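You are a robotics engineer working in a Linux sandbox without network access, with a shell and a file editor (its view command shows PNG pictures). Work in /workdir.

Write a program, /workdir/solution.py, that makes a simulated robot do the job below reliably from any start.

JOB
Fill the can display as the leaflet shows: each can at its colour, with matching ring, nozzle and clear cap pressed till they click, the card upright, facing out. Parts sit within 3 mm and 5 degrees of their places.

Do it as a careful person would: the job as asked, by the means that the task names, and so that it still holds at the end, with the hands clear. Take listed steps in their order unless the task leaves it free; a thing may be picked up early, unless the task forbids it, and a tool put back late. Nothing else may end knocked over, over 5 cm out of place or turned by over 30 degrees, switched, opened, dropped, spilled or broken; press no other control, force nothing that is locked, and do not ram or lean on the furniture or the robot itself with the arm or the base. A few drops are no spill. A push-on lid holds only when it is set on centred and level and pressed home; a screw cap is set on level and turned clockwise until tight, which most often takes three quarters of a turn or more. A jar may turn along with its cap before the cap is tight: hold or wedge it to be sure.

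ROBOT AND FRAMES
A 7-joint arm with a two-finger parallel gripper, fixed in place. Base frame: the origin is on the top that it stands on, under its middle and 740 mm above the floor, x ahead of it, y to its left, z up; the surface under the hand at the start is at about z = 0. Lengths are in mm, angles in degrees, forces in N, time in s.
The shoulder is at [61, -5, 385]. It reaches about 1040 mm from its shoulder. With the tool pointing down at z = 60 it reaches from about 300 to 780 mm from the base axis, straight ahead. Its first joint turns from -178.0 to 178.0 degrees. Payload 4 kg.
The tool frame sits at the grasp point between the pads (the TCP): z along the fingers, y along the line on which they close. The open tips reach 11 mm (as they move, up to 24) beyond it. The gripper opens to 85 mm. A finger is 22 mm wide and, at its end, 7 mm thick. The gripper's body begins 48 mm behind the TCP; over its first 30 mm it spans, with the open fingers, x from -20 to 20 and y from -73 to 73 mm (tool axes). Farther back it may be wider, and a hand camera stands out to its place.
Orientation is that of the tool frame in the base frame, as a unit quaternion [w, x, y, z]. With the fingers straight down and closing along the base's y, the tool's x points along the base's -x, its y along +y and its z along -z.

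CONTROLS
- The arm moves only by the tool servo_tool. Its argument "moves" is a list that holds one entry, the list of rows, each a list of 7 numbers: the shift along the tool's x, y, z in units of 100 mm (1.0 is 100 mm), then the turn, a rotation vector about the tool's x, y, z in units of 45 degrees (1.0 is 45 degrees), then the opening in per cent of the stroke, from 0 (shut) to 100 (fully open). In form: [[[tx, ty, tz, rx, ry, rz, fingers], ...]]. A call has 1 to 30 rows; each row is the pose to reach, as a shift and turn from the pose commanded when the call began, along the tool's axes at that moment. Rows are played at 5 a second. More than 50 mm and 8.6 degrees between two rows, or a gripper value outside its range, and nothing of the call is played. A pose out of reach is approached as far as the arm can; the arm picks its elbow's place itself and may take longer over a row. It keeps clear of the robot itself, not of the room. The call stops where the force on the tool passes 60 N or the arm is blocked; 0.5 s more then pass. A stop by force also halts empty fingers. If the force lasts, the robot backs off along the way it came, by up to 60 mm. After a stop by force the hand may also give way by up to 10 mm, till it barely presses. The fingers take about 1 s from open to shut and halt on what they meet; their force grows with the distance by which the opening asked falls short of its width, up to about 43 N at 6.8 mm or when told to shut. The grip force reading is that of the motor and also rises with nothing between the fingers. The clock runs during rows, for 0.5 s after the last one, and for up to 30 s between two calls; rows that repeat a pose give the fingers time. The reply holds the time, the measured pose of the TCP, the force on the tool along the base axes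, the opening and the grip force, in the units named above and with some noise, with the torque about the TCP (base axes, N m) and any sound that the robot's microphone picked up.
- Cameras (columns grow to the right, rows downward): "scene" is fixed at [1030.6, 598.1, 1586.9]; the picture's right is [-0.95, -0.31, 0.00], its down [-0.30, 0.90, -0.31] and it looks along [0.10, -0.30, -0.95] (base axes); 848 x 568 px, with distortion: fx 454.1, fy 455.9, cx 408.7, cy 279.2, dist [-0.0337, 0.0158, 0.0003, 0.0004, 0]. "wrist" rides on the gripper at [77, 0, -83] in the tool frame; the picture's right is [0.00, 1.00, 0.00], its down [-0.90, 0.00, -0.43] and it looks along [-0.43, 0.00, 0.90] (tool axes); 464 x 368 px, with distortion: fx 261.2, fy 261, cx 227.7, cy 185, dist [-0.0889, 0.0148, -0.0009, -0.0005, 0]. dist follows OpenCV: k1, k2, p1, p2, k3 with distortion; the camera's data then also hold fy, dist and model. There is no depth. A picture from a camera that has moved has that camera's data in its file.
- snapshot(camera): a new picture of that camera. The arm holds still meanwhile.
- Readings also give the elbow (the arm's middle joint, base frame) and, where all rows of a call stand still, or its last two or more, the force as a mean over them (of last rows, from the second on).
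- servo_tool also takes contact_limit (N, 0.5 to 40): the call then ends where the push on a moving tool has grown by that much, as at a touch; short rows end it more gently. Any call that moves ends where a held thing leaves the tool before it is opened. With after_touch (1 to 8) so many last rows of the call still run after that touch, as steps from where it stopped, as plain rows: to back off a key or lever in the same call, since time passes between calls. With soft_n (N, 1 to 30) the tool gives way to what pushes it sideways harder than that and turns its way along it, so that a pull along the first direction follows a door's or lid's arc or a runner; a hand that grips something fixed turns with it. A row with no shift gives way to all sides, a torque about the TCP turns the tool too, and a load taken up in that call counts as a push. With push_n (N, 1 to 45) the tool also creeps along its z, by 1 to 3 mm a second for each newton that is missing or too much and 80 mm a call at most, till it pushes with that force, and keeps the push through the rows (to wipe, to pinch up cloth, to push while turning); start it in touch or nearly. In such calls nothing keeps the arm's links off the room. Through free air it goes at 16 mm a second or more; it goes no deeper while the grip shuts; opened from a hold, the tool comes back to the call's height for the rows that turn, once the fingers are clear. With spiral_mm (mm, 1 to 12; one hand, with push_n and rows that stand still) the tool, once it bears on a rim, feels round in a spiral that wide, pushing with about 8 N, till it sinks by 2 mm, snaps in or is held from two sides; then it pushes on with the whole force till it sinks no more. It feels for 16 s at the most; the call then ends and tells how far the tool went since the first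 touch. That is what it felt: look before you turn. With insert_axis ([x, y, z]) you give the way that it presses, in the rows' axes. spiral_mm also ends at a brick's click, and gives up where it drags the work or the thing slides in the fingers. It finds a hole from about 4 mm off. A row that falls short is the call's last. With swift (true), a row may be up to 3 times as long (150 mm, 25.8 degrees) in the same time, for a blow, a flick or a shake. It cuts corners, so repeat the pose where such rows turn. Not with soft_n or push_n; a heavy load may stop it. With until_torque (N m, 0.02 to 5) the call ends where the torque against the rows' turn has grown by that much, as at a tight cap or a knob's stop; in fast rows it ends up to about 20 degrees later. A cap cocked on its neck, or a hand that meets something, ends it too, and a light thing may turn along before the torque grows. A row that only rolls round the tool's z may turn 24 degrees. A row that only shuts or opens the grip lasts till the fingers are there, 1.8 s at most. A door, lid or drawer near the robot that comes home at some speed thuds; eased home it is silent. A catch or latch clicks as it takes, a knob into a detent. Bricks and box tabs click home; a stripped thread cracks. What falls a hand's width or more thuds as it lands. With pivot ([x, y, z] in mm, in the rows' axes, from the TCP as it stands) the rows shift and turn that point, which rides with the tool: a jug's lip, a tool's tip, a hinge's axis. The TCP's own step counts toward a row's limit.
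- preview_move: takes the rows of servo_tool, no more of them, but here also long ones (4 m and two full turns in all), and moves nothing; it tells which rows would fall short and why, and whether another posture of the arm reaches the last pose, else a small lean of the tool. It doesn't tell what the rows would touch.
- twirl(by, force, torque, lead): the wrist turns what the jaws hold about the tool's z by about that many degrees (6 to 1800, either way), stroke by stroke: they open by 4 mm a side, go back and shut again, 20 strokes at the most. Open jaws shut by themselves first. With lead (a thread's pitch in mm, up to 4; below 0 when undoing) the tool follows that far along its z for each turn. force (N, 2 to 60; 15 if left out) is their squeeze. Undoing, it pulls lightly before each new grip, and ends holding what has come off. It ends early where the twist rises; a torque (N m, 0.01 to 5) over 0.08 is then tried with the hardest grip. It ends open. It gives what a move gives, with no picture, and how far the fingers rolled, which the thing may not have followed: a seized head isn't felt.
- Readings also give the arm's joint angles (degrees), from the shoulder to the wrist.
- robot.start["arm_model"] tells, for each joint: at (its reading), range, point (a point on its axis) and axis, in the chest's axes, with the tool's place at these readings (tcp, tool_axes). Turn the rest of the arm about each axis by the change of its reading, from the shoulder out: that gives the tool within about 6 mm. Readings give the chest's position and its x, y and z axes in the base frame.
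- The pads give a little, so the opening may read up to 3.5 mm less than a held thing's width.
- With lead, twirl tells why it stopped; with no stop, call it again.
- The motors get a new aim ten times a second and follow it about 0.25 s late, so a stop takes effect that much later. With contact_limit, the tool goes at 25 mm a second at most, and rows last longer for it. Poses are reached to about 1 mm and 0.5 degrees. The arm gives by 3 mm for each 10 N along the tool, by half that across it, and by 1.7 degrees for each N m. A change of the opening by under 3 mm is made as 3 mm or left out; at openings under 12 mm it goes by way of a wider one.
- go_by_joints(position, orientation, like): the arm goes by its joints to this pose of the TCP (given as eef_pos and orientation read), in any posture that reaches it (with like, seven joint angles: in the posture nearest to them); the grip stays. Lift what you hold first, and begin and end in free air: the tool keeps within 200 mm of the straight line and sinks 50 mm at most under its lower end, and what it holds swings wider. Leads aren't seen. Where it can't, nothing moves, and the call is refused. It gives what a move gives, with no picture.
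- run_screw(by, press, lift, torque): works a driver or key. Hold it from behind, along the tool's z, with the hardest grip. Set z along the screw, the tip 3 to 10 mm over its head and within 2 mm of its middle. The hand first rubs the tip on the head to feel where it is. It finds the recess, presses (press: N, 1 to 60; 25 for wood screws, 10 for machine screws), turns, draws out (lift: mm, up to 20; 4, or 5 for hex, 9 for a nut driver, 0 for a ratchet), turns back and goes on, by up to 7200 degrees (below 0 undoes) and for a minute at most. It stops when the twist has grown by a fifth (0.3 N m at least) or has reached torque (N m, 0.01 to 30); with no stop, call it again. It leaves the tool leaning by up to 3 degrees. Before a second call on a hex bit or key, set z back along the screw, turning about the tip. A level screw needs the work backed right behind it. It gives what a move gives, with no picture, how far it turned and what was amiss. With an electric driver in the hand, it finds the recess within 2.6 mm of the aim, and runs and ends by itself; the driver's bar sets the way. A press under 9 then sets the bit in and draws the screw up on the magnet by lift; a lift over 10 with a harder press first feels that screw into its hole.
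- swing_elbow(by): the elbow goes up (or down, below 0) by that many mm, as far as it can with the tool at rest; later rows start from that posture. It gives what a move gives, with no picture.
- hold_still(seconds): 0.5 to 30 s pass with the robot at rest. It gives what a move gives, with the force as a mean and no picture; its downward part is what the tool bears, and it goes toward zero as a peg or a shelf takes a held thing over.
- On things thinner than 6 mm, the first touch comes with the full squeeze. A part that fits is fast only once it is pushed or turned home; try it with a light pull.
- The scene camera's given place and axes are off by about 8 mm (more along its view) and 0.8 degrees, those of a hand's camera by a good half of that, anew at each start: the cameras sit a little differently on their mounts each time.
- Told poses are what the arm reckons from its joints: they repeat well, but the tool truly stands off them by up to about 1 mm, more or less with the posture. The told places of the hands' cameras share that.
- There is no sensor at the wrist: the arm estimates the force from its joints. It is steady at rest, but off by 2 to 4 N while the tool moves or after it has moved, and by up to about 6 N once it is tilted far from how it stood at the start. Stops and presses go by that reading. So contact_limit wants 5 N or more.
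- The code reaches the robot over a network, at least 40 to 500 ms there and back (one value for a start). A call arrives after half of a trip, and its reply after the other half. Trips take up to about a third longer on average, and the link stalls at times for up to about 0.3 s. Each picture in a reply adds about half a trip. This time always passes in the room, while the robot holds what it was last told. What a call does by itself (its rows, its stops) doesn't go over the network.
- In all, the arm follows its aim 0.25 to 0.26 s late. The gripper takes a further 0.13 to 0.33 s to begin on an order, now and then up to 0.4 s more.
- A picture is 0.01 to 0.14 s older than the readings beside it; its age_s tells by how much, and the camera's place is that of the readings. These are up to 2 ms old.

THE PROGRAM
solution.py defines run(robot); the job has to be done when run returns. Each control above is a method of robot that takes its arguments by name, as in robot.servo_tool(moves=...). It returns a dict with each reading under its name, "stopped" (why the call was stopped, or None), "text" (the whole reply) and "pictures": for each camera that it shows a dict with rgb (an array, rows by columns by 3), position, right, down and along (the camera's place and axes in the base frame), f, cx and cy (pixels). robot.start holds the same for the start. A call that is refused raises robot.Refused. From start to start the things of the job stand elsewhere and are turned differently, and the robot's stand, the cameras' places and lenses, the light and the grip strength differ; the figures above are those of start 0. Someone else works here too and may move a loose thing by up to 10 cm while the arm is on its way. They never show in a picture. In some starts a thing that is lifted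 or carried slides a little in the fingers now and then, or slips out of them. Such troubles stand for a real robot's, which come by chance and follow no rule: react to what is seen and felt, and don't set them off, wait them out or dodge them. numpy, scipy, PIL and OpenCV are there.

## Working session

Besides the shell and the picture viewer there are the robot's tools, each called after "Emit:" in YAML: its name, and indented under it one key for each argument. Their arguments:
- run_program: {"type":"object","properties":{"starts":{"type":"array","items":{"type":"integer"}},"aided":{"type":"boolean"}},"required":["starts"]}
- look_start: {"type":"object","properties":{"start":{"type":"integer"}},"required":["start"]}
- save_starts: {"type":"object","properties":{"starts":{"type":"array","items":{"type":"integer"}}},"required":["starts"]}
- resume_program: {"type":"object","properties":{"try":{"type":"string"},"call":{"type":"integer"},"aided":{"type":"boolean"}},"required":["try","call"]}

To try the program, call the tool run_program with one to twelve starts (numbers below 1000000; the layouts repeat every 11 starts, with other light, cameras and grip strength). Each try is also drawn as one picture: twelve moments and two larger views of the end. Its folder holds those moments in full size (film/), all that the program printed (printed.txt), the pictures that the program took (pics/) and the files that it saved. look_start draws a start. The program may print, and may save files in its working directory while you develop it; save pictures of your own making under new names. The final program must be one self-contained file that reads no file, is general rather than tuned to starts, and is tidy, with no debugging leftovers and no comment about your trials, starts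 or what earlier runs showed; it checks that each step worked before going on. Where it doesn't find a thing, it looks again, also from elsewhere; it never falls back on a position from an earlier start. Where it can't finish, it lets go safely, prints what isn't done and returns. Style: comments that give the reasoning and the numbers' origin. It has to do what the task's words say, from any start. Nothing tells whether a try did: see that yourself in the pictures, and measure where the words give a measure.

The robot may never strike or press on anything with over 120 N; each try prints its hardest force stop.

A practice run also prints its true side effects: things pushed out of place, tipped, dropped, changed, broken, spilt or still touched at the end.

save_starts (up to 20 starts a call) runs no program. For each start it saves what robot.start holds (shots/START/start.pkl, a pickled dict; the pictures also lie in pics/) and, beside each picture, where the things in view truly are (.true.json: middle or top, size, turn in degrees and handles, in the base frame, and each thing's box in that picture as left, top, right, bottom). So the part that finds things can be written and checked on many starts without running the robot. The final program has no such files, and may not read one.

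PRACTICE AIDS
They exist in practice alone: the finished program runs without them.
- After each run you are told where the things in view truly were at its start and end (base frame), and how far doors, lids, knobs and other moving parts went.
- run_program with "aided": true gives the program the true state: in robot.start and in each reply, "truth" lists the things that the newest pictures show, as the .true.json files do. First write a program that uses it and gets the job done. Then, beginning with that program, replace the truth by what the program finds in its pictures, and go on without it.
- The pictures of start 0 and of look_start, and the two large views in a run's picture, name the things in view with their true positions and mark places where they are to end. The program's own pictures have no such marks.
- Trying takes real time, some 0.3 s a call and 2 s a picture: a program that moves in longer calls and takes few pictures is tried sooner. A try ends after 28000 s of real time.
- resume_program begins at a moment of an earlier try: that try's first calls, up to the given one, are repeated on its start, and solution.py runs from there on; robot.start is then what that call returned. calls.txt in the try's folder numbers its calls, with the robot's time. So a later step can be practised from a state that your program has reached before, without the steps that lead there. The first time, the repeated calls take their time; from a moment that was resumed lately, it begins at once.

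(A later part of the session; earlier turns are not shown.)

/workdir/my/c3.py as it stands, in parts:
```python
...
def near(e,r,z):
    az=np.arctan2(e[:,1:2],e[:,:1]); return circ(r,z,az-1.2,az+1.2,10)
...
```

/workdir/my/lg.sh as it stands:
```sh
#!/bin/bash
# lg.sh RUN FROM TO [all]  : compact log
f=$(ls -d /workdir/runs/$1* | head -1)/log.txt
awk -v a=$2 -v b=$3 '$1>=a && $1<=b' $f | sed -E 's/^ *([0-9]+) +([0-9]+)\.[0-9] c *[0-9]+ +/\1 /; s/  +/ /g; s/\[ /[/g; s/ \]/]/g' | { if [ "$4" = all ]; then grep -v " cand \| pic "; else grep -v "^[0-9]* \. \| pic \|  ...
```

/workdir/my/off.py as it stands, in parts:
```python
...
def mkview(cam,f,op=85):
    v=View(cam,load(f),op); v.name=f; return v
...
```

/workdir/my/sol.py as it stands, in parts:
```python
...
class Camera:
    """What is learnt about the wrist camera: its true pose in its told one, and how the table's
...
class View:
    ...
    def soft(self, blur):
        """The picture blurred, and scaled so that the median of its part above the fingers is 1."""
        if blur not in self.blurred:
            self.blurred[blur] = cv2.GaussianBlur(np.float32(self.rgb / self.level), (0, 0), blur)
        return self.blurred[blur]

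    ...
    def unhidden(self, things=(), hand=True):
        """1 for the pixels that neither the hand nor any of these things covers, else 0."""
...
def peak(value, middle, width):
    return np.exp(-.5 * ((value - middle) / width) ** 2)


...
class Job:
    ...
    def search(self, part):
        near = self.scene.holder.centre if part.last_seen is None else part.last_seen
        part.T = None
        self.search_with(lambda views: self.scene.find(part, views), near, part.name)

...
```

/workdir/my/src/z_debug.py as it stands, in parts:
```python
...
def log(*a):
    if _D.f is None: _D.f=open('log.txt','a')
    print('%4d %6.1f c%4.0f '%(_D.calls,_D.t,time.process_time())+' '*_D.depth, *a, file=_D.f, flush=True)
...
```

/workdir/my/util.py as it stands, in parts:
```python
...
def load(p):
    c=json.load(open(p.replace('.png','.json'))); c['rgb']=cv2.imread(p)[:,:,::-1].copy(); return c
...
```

View /workdir/my/a.png

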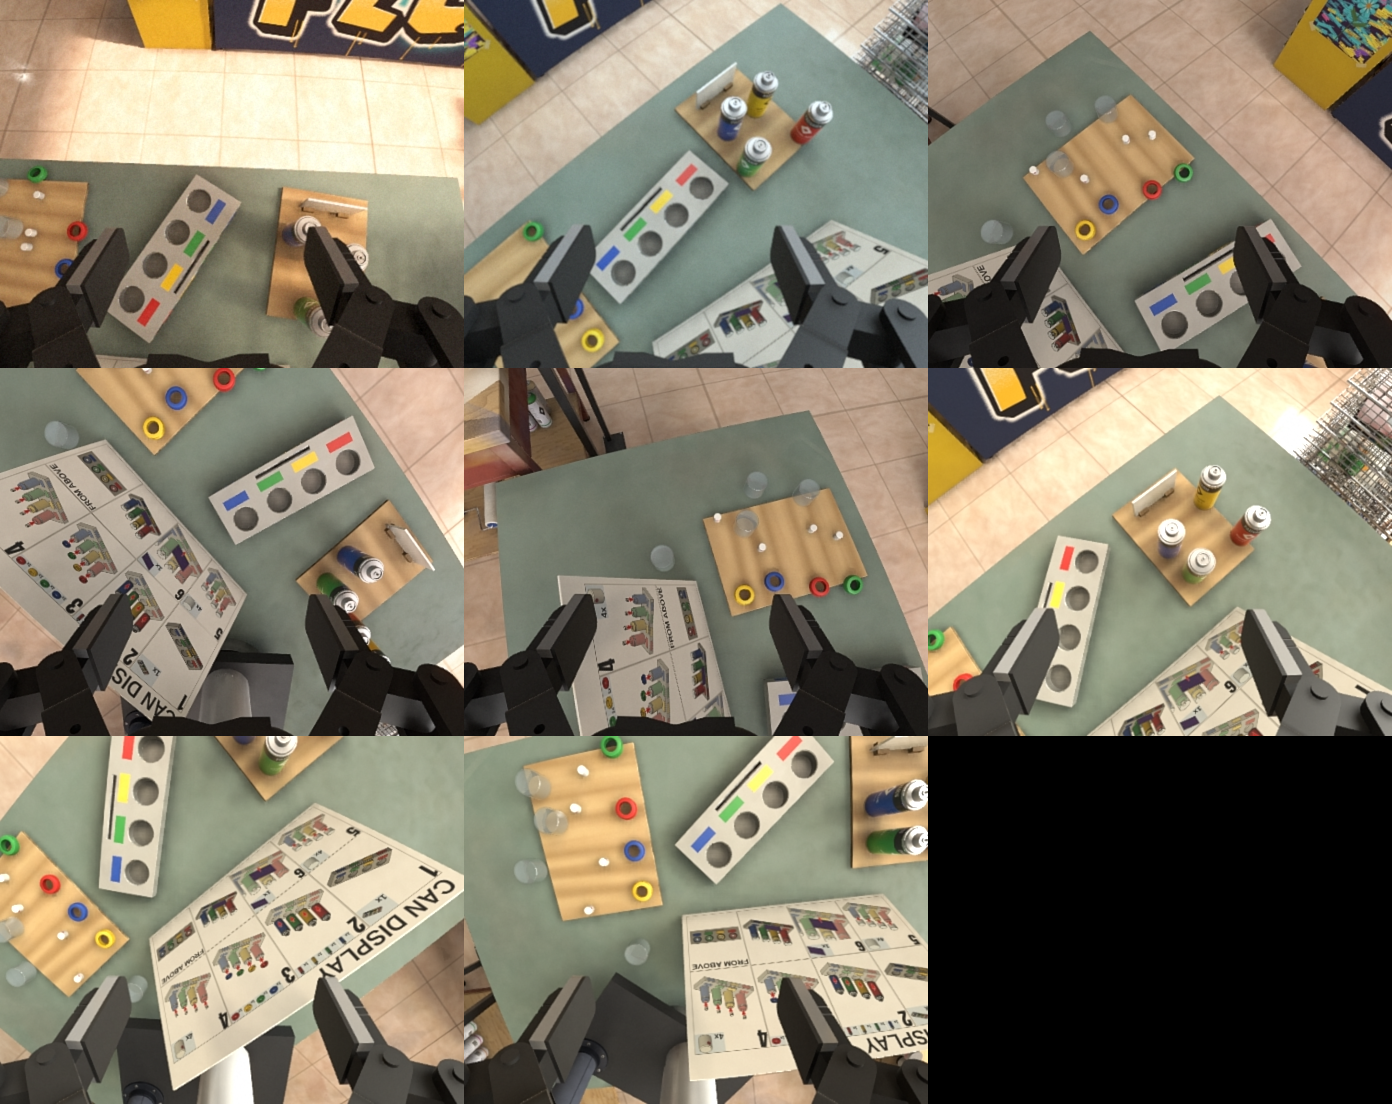

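```bash
cd /workdir/my; cat > t33.py <<'E'
from ov import *
def mode(v):
    rgb=(v.soft(2.5)*v.level+8)[v.unhidden()>0]; ok=(rgb.mean(1)>50)&(rgb.max(1)<240); rgb=rgb[ok]
    r,b=np.log(rgb[:,0]/rgb[:,1]),np.log(rgb[:,2]/rgb[:,1])
    e=np.linspace(-.4,.4,161); H=cv2.GaussianBlur(np.histogram2d(r,b,(e,e))[0],(0,0),3); c=(e[1:]+e[:-1])/2
    R,B=np.meshgrid(c,c,indexing='ij'); P=peak(R+B,-.18,.05)*peak(R-B,.07,.15)
    i=np.unravel_index((H*P).argmax(),H.shape); return np.array([R[i],B[i]])
for d in sorted(glob.glob('/workdir/runs/019*')):
    fs=sorted(glob.glob(d+'/pics/*wrist.png'),key=lambda f:int(os.path.basename(f).split('_')[0]))
    M=np.array([mode(mkview(Camera(),f)) for f in fs[:40]])*100
    print(d[-7:],'first',M[:2].round().ravel(),'med',np.median(M,0).round(),'lo',np.quantile(M,.1,axis=0).round(),'hi',np.quantile(M,.9,axis=0).round())
print([ (mode(mkview(Camera(),f))*100).round().tolist() for f in sorted(glob.glob('/workdir/shots/*/pics/000_wrist.png'))])
E
python t33.py; W=140 ./lg.sh 019_start32 0 90 | head -50; grep "cand.* ring" /workdir/runs/019_start32/log.txt | head -12 | cut -c1-120
```

```text
start16 first [ -6. -13.  -6. -13.] med [ -6. -14.] lo [ -6. -14.] hi [ -5. -13.]
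start22 first [  1. -18.   1. -18.] med [  1. -18.] lo [  1. -18.] hi [  1. -18.]
start23 first [ -8. -14.  -7. -14.] med [ -8. -14.] lo [ -8. -14.] hi [ -7. -14.]
start24 first [ -2. -19.  -2. -19.] med [ -2. -19.] lo [ -3. -20.] hi [ -2. -19.]
start25 first [ -5. -15.  -4. -15.] med [ -5. -15.] lo [ -6. -16.] hi [ -5. -15.]
start26 first [-13.  -6. -12.  -6.] med [-12.  -6.] lo [-13.  -6.] hi [-12.  -6.]
start27 first [ -2. -17.  -3. -15.] med [ -2. -17.] lo [ -3. -18.] hi [ -2. -15.]
start28 first [ -3. -13.  -3. -12.] med [ -3. -12.] lo [ -4. -13.] hi [ -3. -12.]
start29 first [ -4. -13.  -4. -12.] med [ -4. -12.] lo [ -5. -13.] hi [ -3. -12.]
start30 first [ -6. -10.  -6. -10.] med [ -6. -11.] lo [ -7. -11.] hi [ -6. -10.]
start31 first [-12.  -5. -12.  -5.] med [-12.  -6.] lo [-13.  -6.] hi [-12.  -5.]
start32 first [ -6. -12.  -5. -12.] med [ -5. -12.] lo [ -5. -12.] hi [ -4. -11.]
[[-5.0, -11.0], [-7.0, -12.0], [-5.0, -14.0], [-1.0, -15.0], [-6.0, -8.0], [-6.0, -11.0], [-8.0, -10.0], [-10.0, -9.0], [-6.0, -13.0], [-0.0, -17.0], [-3.0, -13.0], [-10.0, -13.0], [-8.0, -10.0], [-4.0, -14.0], [-8.0, -12.0], [-3.0, -11.0], [-7.0, -8.0], [-6.0, -10.0], [-6.0, -14.0], [-4.0, -14.0]]
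0 > survey
1 > sweep
9 leaflet [131. 131. 131. 127.7 130.8 28.2] [374.6 116.4]
18 offset [4.1 1.7 -6.4] [0.1 0.2 -0.] holder [461.6 -102.9 15.] t0 y123 ERR [0.6 0.1 -0.] tilt 0/0 dyaw-0.5
28 find ['red can [190.6 -242.9 70.5] t0 y4 ERR [-0.4 1.1 -0.5] tilt 0/0']
28 find ['yellow can [574.1 121. 20.5] t83 y-16 ERR [454.1 427. -42.5] tilt 83/0']
28 find ['green can [260.4 -204.2 70.5] t0 y0 ERR [0.4 0.8 -0.5] tilt 0/0']
28 find ['blue can [320.9 -239.9 70.5] t0 y-1 ERR [-0.1 0.1 -0.5] tilt 0/0']
28 find ['card [353.8 -352. 40.5] t0 y47 ERR [-0.2 -1. -0.5] tilt 0/0 dyaw-0.2']
28 find ['red ring [635. 32.6 14.] t0 y6 ERR [-0. -0.4 -0.] tilt 0/0']
28 find ['yellow ring None']
28 find ['green ring [675.4 -29.6 12.2] t16 y0 ERR [0.4 0.4 1.2] tilt 16/17']
28 find ['blue ring None']
28 find ['nozzle [649. 171.1 16.] t0 y-1 ERR [0. 0.1 0.] tilt 0/0', 'nozzle [754.4 40.1 16.] t0 y0 ERR [-0.6 0.1 0.] tilt 0/0', 'nozzle [660
28 find ['cap [804.8 142. 27.5] t0 y-1 ERR [-0.2 -0. -0.5] tilt 0/0', 'cap [770. 245. 19.5] t0 y-1 ERR [1. -0. -0.5] tilt 0/0', 'cap [529.5 
32 find ['red can [190.7 -242.9 70.5] t0 y3 ERR [-0.3 1.1 -0.5] tilt 0/0']
32 find ['yellow can [580.2 133.2 20.5] t75 y-46 ERR [460.2 439.2 -42.5] tilt 75/0']
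32 find ['green can [260.4 -204.2 70.5] t0 y-3 ERR [0.4 0.8 -0.5] tilt 0/0']
32 find ['blue can [320.9 -239.9 70.5] t0 y-0 ERR [-0.1 0.1 -0.5] tilt 0/0']
32 find ['card [353.8 -352.1 40.5] t0 y47 ERR [-0.2 -1.1 -0.5] tilt 0/0 dyaw-0.2']
32 find ['red ring [635. 32.6 14.] t0 y-0 ERR [-0. -0.4 0.] tilt 0/0']
32 find ['yellow ring None']
32 find ['green ring [675.4 -29.7 12.1] t16 y-11 ERR [0.4 0.3 1.1] tilt 16/17']
32 find ['blue ring None']
32 find ['nozzle [648.9 170.9 16.] t0 y-1 ERR [-0.1 -0.1 -0.] tilt 0/0', 'nozzle [741.1 94.7 16.] t0 y0 ERR [0.1 -0.3 0.] tilt 0/0', 'nozzle
32 find ['cap [804.7 142. 27.5] t0 y0 ERR [-0.3 -0. -0.5] tilt 0/0', 'cap [529.1 333.1 19.5] t0 y1 ERR [-144.9 110.1 -8.5] tilt 0/0', 'cap [
32 SURVEY holder [461.6 -102.9 15.] t0 y123 ERR [0.6 0.1 -0.] tilt 0/0 dyaw-0.5
32 SURVEY red can [190.7 -242.9 70.5] t0 y3 ERR [-0.3 1.1 -0.5] tilt 0/0
32 SURVEY yellow can [580.2 133.2 20.5] t75 y-46 ERR [460.2 439.2 -42.5] tilt 75/0
32 SURVEY green can [260.4 -204.2 70.5] t0 y-3 ERR [0.4 0.8 -0.5] tilt 0/0
32 SURVEY blue can [320.9 -239.9 70.5] t0 y-0 ERR [-0.1 0.1 -0.5] tilt 0/0
32 SURVEY red ring [635. 32.6 14.] t0 y-0 ERR [-0. -0.4 0.] tilt 0/0
32 SURVEY green ring [675.4 -29.7 12.1] t16 y-11 ERR [0.4 0.3 1.1] tilt 16/17
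32 SURVEY nozzle [648.9 170.9 16.] t0 y-1 ERR [-0.1 -0.1 -0.] tilt 0/0
32 SURVEY nozzle [741.1 94.7 16.] t0 y0 ERR [0.1 -0.3 0.] tilt 0/0
32 SURVEY nozzle [754.4 40.1 16.] t0 y-0 ERR [-0.6 0.1 0.] tilt 0/0
32 SURVEY nozzle [660.7 281. 16.] t0 y1 ERR [11.7 110. 0.] tilt 0/0
32 SURVEY cap [804.7 142. 27.5] t0 y0 ERR [-0.3 -0. -0.5] tilt 0/0
32 SURVEY cap [529.1 333.1 19.5] t0 y1 ERR [-144.9 110.1 -8.5] tilt 0/0
32 SURVEY cap [770. 245. 19.5] t0 y-1 ERR [1. -0. -0.5] tilt 0/0
32 SURVEY cap [674.2 222.8 27.5] t0 y-1 ERR [0.2 -0.2 -0.5] tilt 0/0
32 SURVEY card [353.8 -352.1 40.5] t0 y47 ERR [-0.2 -1.1 -0.5] tilt 0/0 dyaw-0.2
32 SURVEY lost ['yellow ring', 'blue ring']
32 > inspect blue can
36 = blue can [320.9 -239.9 70.5] t0 y0 ERR [-0.1 0.1 -0.5] tilt 0/0 pres [0.82, 0.82]
36 > inspect red ring
40 > find_again yellow can
40 find ['yellow can None']
40 > search yellow can
46 find ['yellow can None']
  28   59.0 c  14      cand red ring [635.  33.  14.] t2 s1610 p0.99 v3.8
  28   59.0 c  14      cand yellow ring [548. 159.  14.] t14 s172 p1.00 v1.0
  28   59.0 c  15      cand green ring [675. -30.  12.] t16 s1767 p0.94 v3.9
  32   84.0 c  33      cand red ring [635.  33.  14.] t1 s1615 p0.99 v3.8
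  32   84.0 c  35      cand green ring [675. -30.  12.] t16 s1766 p0.94 v3.9
  62  159.6 c  49       cand yellow ring [  74. -346.    7.] t8 s47 p0.69 v0.5
  66  164.6 c  49       cand yellow ring [ 114. -302.   10.] t12 s82 p0.62 v1.0
  70  173.5 c  50       cand yellow ring [ 115. -302.   10.] t16 s84 p0.61 v1.1
  74  180.9 c  50       cand yellow ring [ 117. -310.    5.] t30 s143 p0.45 v1.5
```

```bash
cd /workdir/my; cat > cs.py <<'E'
# candidate statistics
import glob,re,sys,json,numpy as np,collections
def truth(s): return json.load(open(f'/workdir/shots/{s%11}/pics/000_scene.true.json'))['things']
extra={0:[(373,413,16),(245,375,20)],1:[(363,167,16),(275,98,20)],2:[(388,138,16),(243,86,20)],3:[(174,329,16),(160,203,19)],4:[(232,286,16),(205,162,19)],5:[(323,135,7),(243,146,20)],6:[(195,639,16),(127,694,19.5)],7:[(204,618,16),(118,642,19.5)],8:[(363,167,16),(259,125,20)],9:[(279,204,16),(219,173,21)],10:[(661,281,16),(529,333,20)]}
def nm(n):
    for a,b in ((' pocket',''),(' colour',''),('spray ',''),('clear over',''),('can display ',''),('display ','')): n=n.replace(a,b)
    return n
def things(s): return [(nm(t['name']),np.array(t['centre']),t['tilt']) for t in truth(s)]+[('nozzle',np.array(extra[s%11][0]),90*(s%11==5)),('cap',np.array(extra[s%11][1]),0)]
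if __name__=='__main__':
  T=collections.defaultdict(list);F=collections.defaultdict(set)
  for d in sorted(glob.glob('/workdir/runs/%s*'%sys.argv[1])):
    s=int(d.split('start')[1]); tr=things(s)
    for l in open(d+'/log.txt'):
        m=re.search(r'cand (.*?) \[(.*?)\] t(\d+) s(\S+) p(\S+) v(\S+)',l)
        if not m: continue
        c=np.array([float(x) for x in m.group(2).split()]); k=m.group(1).split()[-1]; p,v=float(m.group(5)),float(m.group(6))
        if v<=1.1: continue
        e=min(np.linalg.norm(c-x) for n,x,_ in tr if n==m.group(1)); near=min(tr,key=lambda t:np.linalg.norm(c-t[1]))
        if e<6: T[k].append(p)
        elif e>30 and p>.4: F[k].add('%.2f s%d/%s %s t%s@%s%.0f'%(p,s,l.split()[0],m.group(1).split()[0],m.group(3),near[0].replace(' ',''),np.linalg.norm(c-near[1])))
  for k in T: print(k,len(T[k]),np.sort(T[k])[:8],'\n   F',len(F[k]),sorted(F[k])[::-1][:10])
E
python cs.py 019
```

```text
can 83 [0.59 0.59 0.6  0.61 0.62 0.62 0.63 0.63] 
   F 14 ['0.65 s29/36 red t81@cap466', '0.65 s29/33 red t81@cap467', '0.60 s28/36 red t81@cap438', '0.60 s28/33 red t81@cap438', '0.56 s32/32 red t86@cap436', '0.54 s27/36 yellow t73@bluering26', '0.49 s32/32 yellow t75@bluering26', '0.48 s25/37 yellow t67@bluering29', '0.46 s30/34 red t12@redring57', '0.43 s16/31 yellow t72@bluering26']
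card 24 [0.89 0.89 0.9  0.9  0.91 0.91 0.91 0.91] 
   F 36 ['0.73 s31/44 card t0@cap446', '0.73 s23/34 card t0@redcan325', '0.72 s31/34 card t0@cap438', '0.72 s23/34 card t0@redcan352', '0.72 s16/31 card t0@card32', '0.70 s31/44 card t0@cap422', '0.70 s31/34 card t0@cap420', '0.69 s25/37 card t0@card43', '0.69 s25/37 card t0@cap372', '0.69 s25/35 card t0@card42']
ring 78 [0.78 0.82 0.85 0.86 0.9  0.91 0.92 0.92] 
   F 1 ['0.45 s32/74 yellow t30@yellowcan58']
nozzle 84 [0.68 0.72 0.74 0.78 0.78 0.81 0.82 0.83] 
   F 55 ['0.68 s23/34 nozzle t0@cap25', '0.58 s27/98 nozzle t90@cap22', '0.57 s31/34 nozzle t0@cap22', '0.57 s16/36 nozzle t0@cap22', '0.57 s16/31 nozzle t0@cap22', '0.56 s23/31 nozzle t90@cap22', '0.55 s30/52 nozzle t90@cap36', '0.55 s25/35 nozzle t90@cap21', '0.55 s16/124 nozzle t90@cap22', '0.54 s23/31 nozzle t90@redcan331']
cap 83 [0.74 0.77 0.78 0.78 0.79 0.79 0.8  0.8 ] 
   F 31 ['0.77 s16/31 cap t11@nozzle32', '0.65 s16/36 cap t102@nozzle28', '0.61 s27/31 cap t80@nozzle30', '0.56 s25/117 cap t87@card142', '0.55 s28/36 cap t74@greenring51', '0.55 s27/36 cap t79@nozzle30', '0.54 s29/36 cap t92@yellowcan62', '0.54 s29/33 cap t88@yellowcan61', '0.54 s28/33 cap t111@greenring49', '0.53 s25/156 cap t83@card173']
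```

```bash
cd /workdir/my; grep -h "cand red can" /workdir/runs/019_start{29,28,32}/log.txt | awk '$1<40' | cut -c1-100; for s in 16 27 24 30 25; do echo == $s; W=125 ./lg.sh 019_start$s 33 200 | grep -B2 -A2 "find_again\|> search" | grep -v SURVEY | head -14; done
```

```text
  33   68.0 c   9      cand red can [ 282. -121.   23.] t92 s945 p0.63 v3.8
  33   68.0 c  10      cand red can [369. 534.  71.] t18 s1295 p0.34 v3.5
  33   68.0 c  10      cand red can [-220.  964.   22.] t81 s229 p0.65 v2.0
  36   97.2 c  33      cand red can [ 282. -121.   23.] t92 s937 p0.63 v3.8
  36   97.2 c  34      cand red can [369. 534.  71.] t18 s1292 p0.34 v3.5
  36   97.2 c  34      cand red can [-219.  964.   22.] t81 s229 p0.65 v2.0
  33   69.7 c   9      cand red can [253.   0.  72.] t2 s1484 p0.77 v3.5
  33   69.7 c   9      cand red can [380. 545.  67.] t29 s983 p0.39 v3.4
  33   69.7 c  10      cand red can [-220.  961.   23.] t81 s252 p0.60 v2.0
  36   97.8 c  31      cand red can [253.   0.  72.] t2 s1484 p0.77 v3.5
  36   97.8 c  32      cand red can [380. 544.  68.] t29 s986 p0.41 v3.4
  36   97.8 c  32      cand red can [-220.  961.   23.] t81 s252 p0.60 v2.0
  28   59.0 c   6      cand red can [ 191. -243.   71.] t0 s1070 p0.87 v1.8
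  32   84.0 c  25      cand red can [647.  17.  67.] t18 s777 p0.33 v3.3
  32   84.0 c  25      cand red can [527. 769.  22.] t86 s228 p0.56 v2.0
  32   84.0 c  26      cand red can [ 191. -243.   71.] t0 s1070 p0.87 v1.8
== 16
36 > inspect blue can
41 find ['blue can None']
41 > search blue can
49 find ['blue can [790. -102. 70.5] t0 y-0 ERR [-0. 1. -0.5] tilt 0/0']
53 = blue can [789.5 -102.7 70.5] t0 y9 ERR [-0.5 0.3 -0.5] tilt 0/0 pres [0.72, 0.8]
--
97 = cap [431.5 406.6 26.8] t18 y2 ERR [-0.5 -0.4 0.8] tilt 18/20 pres [0.84, 0.94]
97 > inspect cap
101 > find_again nozzle
101 find ['nozzle [500.7 295.8 16.] t0 y1 ERR [-0.3 -0.2 -0.] tilt 0/0', 'nozzle [525. 330.3 16.] t0 y-2 ERR [-1. -0.7 -0.] t
101 > search nozzle
107 find ['nozzle [500.7 295.8 16.] t0 y1 ERR [-0.3 -0.2 -0.] tilt 0/0', 'nozzle [525. 330.3 16.] t0 y-2 ERR [-1. -0.7 -0.] t
109 = cap [294.9 312.3 19.5] t0 y-1 ERR [-1.1 -0.7 -0.5] tilt 0/0 pres [0.81, 0.61]
--
== 27
36 > inspect blue can
41 find ['blue can None']
41 > search blue can
49 find ['blue can [790.3 -102.1 70.5] t0 y0 ERR [0.3 0.9 -0.5] tilt 0/0']
53 = blue can [789.6 -102.4 70.5] t0 y1 ERR [-0.4 0.6 -0.5] tilt 0/0 pres [0.83, 0.76]
--
94 = nozzle [501.9 296.5 16.] t0 y0 ERR [0.9 0.5 -0.] tilt 0/0 pres [0.67, 0.78]
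94 > inspect cap
98 > find_again nozzle
98 find ['nozzle [526. 330.9 16.] t0 y3 ERR [-0. 0.9 0.] tilt 0/0', 'nozzle [422.3 197.6 16.] t0 y-1 ERR [0.3 0.6 -0.] tilt 0
98 > search nozzle
104 find ['nozzle [526. 330.9 16.] t0 y3 ERR [-0. 0.9 0.] tilt 0/0', 'nozzle [422.3 197.6 16.] t0 y-1 ERR [0.3 0.6 -0.] tilt 
106 = cap [431.6 407.4 25.6] t19 y7 ERR [-0.4 1.4 -0.4] tilt 19/20 pres [0.85, 0.81]
--
== 24
71 = nozzle [526. 330.6 16.] t0 y2 ERR [-0. -0.4 -0.] tilt 0/0 pres [0.78, 1.0]
71 > inspect cap
75 > find_again yellow ring
75 find ['yellow ring None']
75 > search yellow ring
81 find ['yellow ring [438.5 87.8 11.8] t16 y4 ERR [0.5 0.8 0.8] tilt 16/15']
84 = cap [242.5 86.9 19.5] t0 y1 ERR [-1.5 -151.1 -3.5] tilt 0/11 pres [0.82, 0.65]
== 30
48 = yellow ring [428.4 75.6 10.6] t14 y0 ERR [0.4 -0.4 0.6] tilt 14/15 pres [0.94, 1.0]
48 > inspect green ring
52 > find_again nozzle
52 find ['nozzle [527.2 329.7 16.] t0 y0 ERR [1.2 -0.3 -0.] tilt 0/0', 'nozzle [432.6 265.2 16.] t0 y-0 ERR [1.6 -0.8 0.] til
54 = green ring [624.1 284.3 10.9] t15 y4 ERR [1.1 -0.7 -0.1] tilt 15/15 pres [0.93, 0.94]
--
58 = blue ring [530.5 139. 6.] t0 y4 ERR [0.5 -0. 0.] tilt 0/0 pres [0.97, 0.97]
58 > inspect nozzle
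62 > find_again nozzle
62 find ['nozzle [526.5 330.1 16.] t0 y-2 ERR [0.5 0.1 0.] tilt 0/0', 'nozzle [432.6 265.2 16.] t0 y-0 ERR [1.6 -0.8 0.] tilt
62 > search nozzle
68 find ['nozzle [526.5 330.1 16.] t0 y-2 ERR [0.5 0.1 0.] tilt 0/0', 'nozzle [432.6 265.2 16.] t0 y-0 ERR [1.6 -0.8 0.] tilt
70 = nozzle [526.5 330.1 16.] t0 y-2 ERR [0.5 0.1 0.] tilt 0/0 pres [0.86, 0.92]
--
== 25
82 > inspect cap
94 find ['cap [313.2 530.7 27.5] t0 y-0 ERR [-0.8 0.7 -0.5] tilt 0/0', 'cap [172.4 462.4 19.5] t0 y-3 ERR [-0.6 0.4 -0.5] til
94 > search cap
102 find ['cap [313.2 530.7 27.5] t0 y-0 ERR [-0.8 0.7 -0.5] tilt 0/0', 'cap [172.4 462.4 19.5] t0 y-3 ERR [-0.6 0.4 -0.5] ti
111 find ['cap [313.2 530.7 27.5] t0 y-0 ERR [-0.8 0.7 -0.5] tilt 0/0', 'cap [172.4 462.4 19.5] t0 y-3 ERR [-0.6 0.4 -0.5] ti
111 > search cap
117 find ['cap [313.2 530.7 27.5] t0 y-0 ERR [-0.8 0.7 -0.5] tilt 0/0', 'cap [172.4 462.4 19.5] t0 y-3 ERR [-0.6 0.4 -0.5] ti
121 find ['cap [313.2 530.7 27.5] t0 y-0 ERR [-0.8 0.7 -0.5] tilt 0/0', 'cap [172.4 462.4 19.5] t0 y-3 ERR [-0.6 0.4 -0.5] ti
```

```bash
cd /workdir/my; ls; wc -l src/*.py; cat mode.txt; ls ../runs
```

```text
D0.npy
D4.npy
a.png
b.png
base.py
build.py
c1.py
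c2.py
c3.py
c4.py
carve.py
core0.py
cs.py
dry.py
e1.py
e2.py
e3.py
e4.py
e5.py
e6.py
e7.py
e8.py
ed.py
kin0.py
lay.py
lay0.pkl
lay1.pkl
lay10.pkl
lay2.pkl
lay3.pkl
lay4.pkl
lay5.pkl
lay6.pkl
lay7.pkl
lay8.pkl
lay9.pkl
lg.sh
m1.py
m2.py
map.py
mode.txt
off.py
ov.py
resume.txt
s0.png
scenes.png
sol.py
src
src_014
src_017
stats.py
sv.pkl
sv.py
sv_008_start0.pkl
sv_008_start1.pkl
sv_008_start10.pkl
sv_008_start2.pkl
sv_008_start3.pkl
sv_008_start4.pkl
sv_008_start5.pkl
sv_008_start6.pkl
sv_008_start7.pkl
sv_008_start8.pkl
sv_008_start9.pkl
sv_015_start0.pkl
sv_015_start1.pkl
sv_015_start5.pkl
sv_015_start7.pkl
sv_018_start12.pkl
sv_018_start18.pkl
sv_018_start20.pkl
t1.py
t10.py
t11.py
t12.py
t13.py
t2.py
t20.py
t21.py
t22.py
t23.py
t24.py
t25.py
t26.py
t27.py
t28.py
t29.py
t3.py
t30.py
t31.py
t32.py
t33.py
t4.py
t5.py
t6.py
t7.py
t8.py
t9.py
touch.py
util.py
v1.py
wrists.png
    82 src/a_geometry.py
   269 src/b_things.py
    90 src/c_armmodel.py
   207 src/d_vision.py
   384 src/e_scene.py
   224 src/f_arm.py
   213 src/g_plan.py
   403 src/h_job.py
   117 src/z_debug.py
    26 src/z_exp1.py
  2015 total
survey
002_start1
003_start4
004_start4
005_start4
006_start0
007_start0
008_start0
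008_start1
008_start10
008_start11
008_start2
008_start3
008_start4
008_start5
008_start6
008_start7
008_start8
008_start9
009_start5
010_start11
011_start0
012_start0
013_start0
014_start0
014_start1
014_start5
014_start7
015_start0
015_start1
015_start5
015_start7
016_start0
016_start1
016_start5
016_start7
017_start0
018_start12
018_start16
018_start18
018_start20
019_start16
019_start22
019_start23
019_start24
019_start25
019_start26
019_start27
019_start28
019_start29
019_start30
019_start31
019_start32
```

```bash
cd /workdir/my; cp -r src src_019; cat src/a_geometry.py src/b_things.py
```

```text
"""Fill the can display: cans, rings, nozzles, caps and last the card, in the leaflet's order.

Everything is found with the wrist camera, by laying the outlines of known shapes over its
pictures. Lengths are in mm, angles in degrees, forces in N; poses are 4x4 matrices in the base
frame, and most functions take whole stacks of them at once.
"""
import copy
import itertools

import cv2
import numpy as np
from numpy.linalg import inv, norm
from scipy.spatial.transform import Rotation

X, Y, Z = np.eye(3)
HEADINGS = np.arange(0, 360, 15)
RANDOM = np.random.default_rng(0)


class Trouble(Exception):
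    """A step did not work out; the message says which."""


# ---------------------------------------------------------------------------------- geometry

def pose(place=(0, 0, 0), axes=np.eye(3)):
    place, axes = np.asarray(place, float), np.asarray(axes, float)
    T = np.zeros(np.broadcast_shapes(place.shape[:-1], axes.shape[:-2]) + (4, 4))
    T[..., :3, :3], T[..., :3, 3], T[..., 3, 3] = axes, place, 1
    return T


def spin(vector):
    """The rotation matrix of a rotation vector."""
    vector = np.asarray(vector, float)
    axes = Rotation.from_rotvec(vector.reshape(-1, 3), degrees=True).as_matrix()
    return axes.reshape(vector.shape[:-1] + (3, 3))


def about(axis, angle):
    return spin(np.multiply.outer(angle, axis))


def turn_between(A, B):
    """The rotation vector from pose A to pose B, in A's axes."""
    return Rotation.from_matrix(A[:3, :3].T @ B[:3, :3]).as_rotvec(degrees=True)


def downward(heading, lean=0):
    """Tool axes with the fingers down and the camera looking towards the heading. The lean
    swings the fingers that way too, about the line on which they close."""
    return about(Z, heading) @ about(-Y, lean) @ np.diag([-1., 1, -1])


def apply(T, points):
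    return points @ np.swapaxes(T[..., :3, :3], -1, -2) + T[..., None, :3, 3]


def shifted(T, by):
    return pose(T[..., :3, 3] + by, T[..., :3, :3])


def angle_from_up(direction):
    return np.degrees(np.arccos(np.clip(direction[..., 2], -1, 1)))


def grid(*values):
    """All combinations of the given values, as one flat array for each of them."""
    return [a.ravel() for a in np.meshgrid(*values, indexing='ij')]


def climb(score, spread, x, rounds, tries):
    """Maximise a score of stacked vectors by the cross-entropy method: try a random cloud round x,
    move to its best sixth and take that sixth's shape for the next cloud."""
    shape = np.diag(spread)
    for _ in range(rounds):
        steps = RANDOM.standard_normal((tries, len(x))) @ shape
        steps[0] = 0
        best = steps[np.argsort(-score(x + steps))[:tries // 6]]
        x = x + best.mean(0)
        shape = np.linalg.qr(np.vstack([best * .85 / len(best) ** .5, shape * .4]), mode='r')
    return x


# ------------------------------------------------------------------------------------ things
# All sizes were measured in close pictures, to about 0.3 mm. An outline is a list of
# (points, cue): a line that runs anticlockwise round a region as the eye sees it, and the cue
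# (see View.edges) by which that region stands out. Eyes are given in the thing's own frame.

COLOURS = ('red', 'yellow', 'green', 'blue')
POCKET_X = dict(zip(COLOURS, (-108, -36, 36, 108)))


def rectangle(x, y, length, width, z, steps):
    corners = np.array([[-1, -1], [1, -1], [1, 1], [-1, 1], [-1, -1]]) * [length, width] / 2
    sides = [np.linspace(*corners[i:i + 2], steps[i % 2], endpoint=False) for i in range(4)]
    line = np.vstack(sides + [corners[:1]]) + [x, y]
    return np.c_[line, np.full(len(line), z)]


def cylindrical(radius, angle, z):
    return np.stack(np.broadcast_arrays(radius * np.cos(angle), radius * np.sin(angle), z), -1)


def arc(eyes, radius, z, half=180, steps=16):
    """That part of a circle round the axis which lies within half degrees of the eye's side."""
    angles = np.radians(half * np.linspace(-1, 1, steps + 1))
    return cylindrical(radius, np.arctan2(eyes[:, 1:2], eyes[:, :1]) + angles, z)


def sleeve(eyes, r0, z0, r1, z1, ends=True):
    """The outline of a cone's wall from z0 to z1, with or without its end faces."""
    height = eyes[:, 2:]
    off_axis = np.hypot(eyes[:, :1], eyes[:, 1:2]) + 1e-9
    half = np.arccos(np.clip((r0 + (r1 - r0) * (height - z0) / (z1 - z0)) / off_axis, -1, 1))
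    # An end face that is in view is bounded by its far arc, a hidden one by its near arc.
    low = 2 * half - 2 * np.pi * (ends & (height < z0))
    high = 2 * np.pi * (ends & (height > z1)) - 2 * half
    along, up = np.arange(12) / 12, np.arange(3) / 3
    angle = np.hstack([low * along - half, half + 0 * up, high * along + half, 0 * up - half, -half])
    level = np.r_[0 * along, up, 1 + 0 * along, 1 - up, 0]
    return cylindrical(r0 + (r1 - r0) * level, np.arctan2(eyes[:, 1:2], eyes[:, :1]) + angle,
                       z0 + (z1 - z0) * level)


class Thing:
    """A rigid box or cylinder. Its frame T lies in the middle of its underside, z up through it."""
    round = seated = False
    evident = .4        # the least Scene.presence that counts: real things give 0.6 to 1, bare places 0.2

    def __init__(self, name, T=None, size=None, colour=None):
        self.name, self.T, self.colour = name, T, colour
        self.size = np.array(size or self.size, float)
        self.width, self.height = self.size[1:]

    @property
    def centre(self):
        return self.T[:3, 3] + self.T[:3, 2] * self.height / 2

    @property
    def top(self):
        return apply(self.T, self.skin())[:, 2].max()

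    def marks(self, eyes):
        """Those lines of its outline that tell it from other things."""
        return [(line, cue) for line, cue in self.outline(eyes) if cue in TINTS]

    def shows_from(self, eye):
        return norm(eye - self.centre) < 400

    def skin(self):
        """Points whose hull is the thing."""
        if self.round:
            angle, z = grid(np.radians(np.arange(0, 360, 22.5)), [0, self.height])
            return cylindrical(self.width / 2, angle, z)
        return np.stack(grid(np.linspace(-.5, .5, 7), np.linspace(-.5, .5, 3), [0, 1]), -1) * self.size

    def beyond(self, x, y, z):
        """How far points in its own frame lie outside each of its pairs of faces."""
        ends = abs(z - self.height / 2) - self.height / 2
        if self.round:
            return np.hypot(x, y) - self.width / 2, ends
        return abs(x) - self.size[0] / 2, abs(y) - self.width / 2, ends

    def distance(self, points, T=None):
        local = apply(inv(self.T if T is None else T), points)
        beyond = np.array(self.beyond(*np.moveaxis(local, -1, 0)))
        return norm(np.maximum(beyond, 0), axis=0) + np.minimum(beyond.max(0), 0)


class Holder(Thing):
    size = (300, 105, 30)

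    def outline(self, eyes):
        patches = [(rectangle(x, -21, 48, 18, 30.3, (4, 2)), colour) for colour, x in POCKET_X.items()]
        return patches + [(rectangle(0, 0, 300, 105, 30, (16, 6)), 'any')]


class Leaflet(Thing):
    """An A3 sheet that leans back by 30 degrees over a foot plate; T lies under its lower edge."""
    size = (422, 195, 268)
    SHEET = pose([0, 0, 7], about(X, 59.5))
    PRINT = apply(SHEET, np.stack(grid(np.linspace(-200, 200, 24), np.linspace(10, 290, 17), [0]), -1))

    def outline(self, eyes):
        return [(apply(self.SHEET, rectangle(0, 150.5, 421, 301, 0, (10, 7))), 'paper')]

    def skin(self):
        x, y = grid(np.linspace(-213, 213, 15), np.linspace(0, 1, 11))
        return np.vstack([apply(self.SHEET, np.c_[x, 304 * y, 0 * y]), np.c_[x, self.width * y, 0 * y]])

    def beyond(self, x, y, z):
        return abs(x) - 211, y - self.width, z - self.height, (z - 7) * .508 - y * .862


class Part(Thing):
    """A thing to be fitted.

    seat: its place in the holder's frame.   short: how far above that the hand is to bring it.
    entry: how much higher still it meets its mate.   engaged: resting no higher than this, it is in.
    snaps: it needs a push.
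    holds: heights for the grip, best first.   wall: the heights between which pads can bear on it.
    bearing: how much of that makes a firm grip.
    """
    round = snaps = True
    short = 0

    def __init__(self, kind, colour=None):
        super().__init__(f'{colour} {kind}' if colour else kind, colour=colour)
        self.pocket, self.last_seen = colour, None
        self.missed_at, self.shunned = [], []       # where it was looked for in vain; hand poses that failed
        self.pivot = 41 if kind == 'can' else self.height / 2       # the middle of what shows best

    @property
    def seat(self):
        return pose([POCKET_X[self.pocket], 18, self.seat_z])

    @property
    def toppled(self):
        """Such a part is stood up first: that shows which way up it is, and allows a firm grip."""
        return bool(self.snaps and self.T[2, 2] < .7)

    def balls(self):
        """The part as balls (x, y, z, radius), for carrying it past other things."""
        radius = self.width / 2 if self.round else 8
        x, z = grid([0] if self.round else np.linspace(-48, 48, 5),
                    np.linspace(radius * .7, self.height - radius * .7, 4))
        return np.c_[x, 0 * x, z, np.full(len(x), radius * 1.15)]


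class Can(Part):
    size = (45, 45, 125)
    seat_z, entry, engaged, snaps = 8, 22, 10, False
    holds, wall, bearing = (84, 60, 35), (2, 100), 28

    def outline(self, eyes):
        lowest = self.entry if self.seated else 3
        shoulder = sleeve(eyes, 22.5, 79, 22.5, 101)[:, 12:]
        return [(sleeve(eyes, 22.5, lowest, 22.5, 79, ends=False), self.colour),    # the label
                (arc(eyes, 22.5, 96.5, 60, 6), 'bright'),                           # over its black band
                (shoulder, 'any'), (shoulder[:, 3:-3], 'white'),
                (arc(eyes, 10.7, 117.8, steps=12), 'any')]                          # the valve cup

    def faces(self, eye):
        return norm(eye[:2]) - 22.5 > .25 * abs(eye[2] - 50)

    def shows_from(self, eye):
        return super().shows_from(eye) and self.faces(apply(inv(self.T), eye[None])[0])

    def paint(self, eyes):
        """Places that have its colour. Seen at a glancing angle, the label only mirrors the table."""
        heights = (28, 40, 52, 64, 74) if self.faces(eyes[0]) else ()
        return np.hstack([np.zeros((1, 0, 3))] + [arc(eyes, 22.5, z, 50, 4) for z in heights])

    def skin(self):
        body = super().skin()
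        return np.vstack([body * [1, 1, 104 / 125], body * [.5, .5, 1]])

    def beyond(self, x, y, z):
        # The last face cuts the corner off between the shoulder and the valve.
        return (*super().beyond(x, y, z), (np.hypot(x, y) - 22.5) * .8 + (z - 104) * .6)


class Ring(Part):
    size = (39, 39, 12)
    seat_z, entry, engaged = 112.5, 21, 7
    holds, wall, bearing = (6,), (0, 11), 9

    def outline(self, eyes):
        above = eyes[:, 2:] > 6
        # Of the bore's far end, an arc shows through its near end: the shorter, the more slanting the view.
        slant = np.hypot(eyes[:, :1], eyes[:, 1:2]) / (abs(eyes[:, 2:] - 6) + 1e-9)
        half = np.degrees(np.arccos(np.minimum(slant * 12 / 23, 1))) * np.where(above, -.8, .8)
        return [(sleeve(eyes, 19.2, 0, 18.3, 11.2), self.colour),
                (arc(eyes, 11.5, 12. * above), 'any'),
                (arc(-eyes, 12.4, 12. * ~above, half, 4), self.colour),
                (arc(eyes, 19.2 - above, 11.4 * above, 60, 6), 'any')]

    def paint(self, eyes):
        return arc(eyes, 15, 12. * (eyes[:, 2:] > 6))


class Nozzle(Part):
    size = (14.8, 14.8, 16)
    seat_z, entry, engaged = 126, 7.5, 12
    holds, wall, bearing = (9,), (0, 15.5), 12

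    def outline(self, eyes):
        body, end = sleeve(eyes, 7.4, 0, 7.4, 15.3), 16. * (eyes[:, 2:] > 8)
        return [(body, 'white'), (body, 'any'), (arc(eyes, 6.7, end, 80, 6), 'any')]

    def marks(self, eyes):
        # Of a standing one only the top is sure to catch the light.
        return [(arc(eyes, 6.7, 16), 'white')] if self.T[2, 2] > .7 else super().marks(eyes)

    def shading(self):
        """Places on it, their normals and how bright they should be: the more so the more they face
        up, but for the hollow underside."""
        angle, z = grid(np.radians(HEADINGS), [4, 12])
        points = np.vstack([cylindrical(7.4, angle, z), cylindrical(3.7, angle, 16 * (z > 8))])
        own = np.vstack([cylindrical(1, angle, 0), cylindrical(0, angle, np.sign(z - 8))])
        normals = own @ self.T[:3, :3].T
        return apply(self.T, points), normals, (.65 + .35 * normals[:, 2]) * np.where(own[:, 2] < 0, .4, 1)


class Cap(Part):
    size = (46.4, 46.4, 39)
    seat_z, entry, engaged = 108.5, 34, 11
    holds, wall, bearing = (28, 20), (0, 37), 22

    def outline(self, eyes):
        return [(sleeve(eyes, 23.1, 0, 23.1, 37.5), 'clear'),
                (arc(eyes, 21.8, 39. * (eyes[:, 2:] > 20), 70, 6), 'any')]


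class Card(Part):
    """Its printed, purple face looks along its -y; the back and the edges are white."""
    size = (110, 4, 65)
    round = False
    evident = .75       # any bright border passes for its upper edge, and gives up to 0.65
    # The hand does not fit any deeper between the caps, so the card slides the last bit down its slot.
    seat_z, short, entry, engaged, snaps = 8, 12, 10, -2, False
    holds, wall, bearing = (59,), (0, 65), 12

    @property
    def seat(self):
        return pose([0, -40, self.seat_z])

    def corners(self, eyes):
        """Round its silhouette: the corners are low on faces in view, and at the top on hidden ones."""
        left, right, face = 65. * np.array([eyes[:, 0] > -55, eyes[:, 0] < 55, abs(eyes[:, 1]) < 2])
        top = np.full(len(eyes), 65.)
        z = np.stack([top, top, right, right, face, face, left, left, top], 1)
        x, y = np.array([[-1, 1, 1, 1, 1, -1, -1, -1, -1], [-1, -1, -1, 1, 1, 1, 1, -1, -1]]) * [[55], [2.1]]
        return np.stack(np.broadcast_arrays(x, y, z), -1)

    def outline(self, eyes):
        side = np.sign(eyes[:, None, 1:2])
        corners, top = self.corners(eyes) * (side * Y + X + Z), rectangle(0, 0, 110, 4.4, 65, (8, 1)) * (side * (X + Y) + Z)
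        sides = [np.linspace(corners[:, i], corners[:, i + 1], steps, endpoint=False, axis=1)
                 for i, steps in enumerate((6, 4, 1, 4, 6, 4, 1, 4))]
        # The upper edge is brighter than all behind it, but not always than the face in front of it.
        return [(top[:, :9], 'edge'), (top[:, 8:], 'any'), (np.hstack(sides + [corners[:, -1:]]), 'any')]

    marks = outline

    def ends(self, eyes):
        """The short edges: seen edge-on, they alone tell where it is along its length. An end face in
        shade shows only by its upper edge, one in the light only by its lower edge."""
        lower = [self.corners(eyes)[:, i:i + 2] for i in (2, 6)]
        return [(line, 'edge') for line in lower + [line * [1, 1, 0] + 65 * Z for line in lower]]
```

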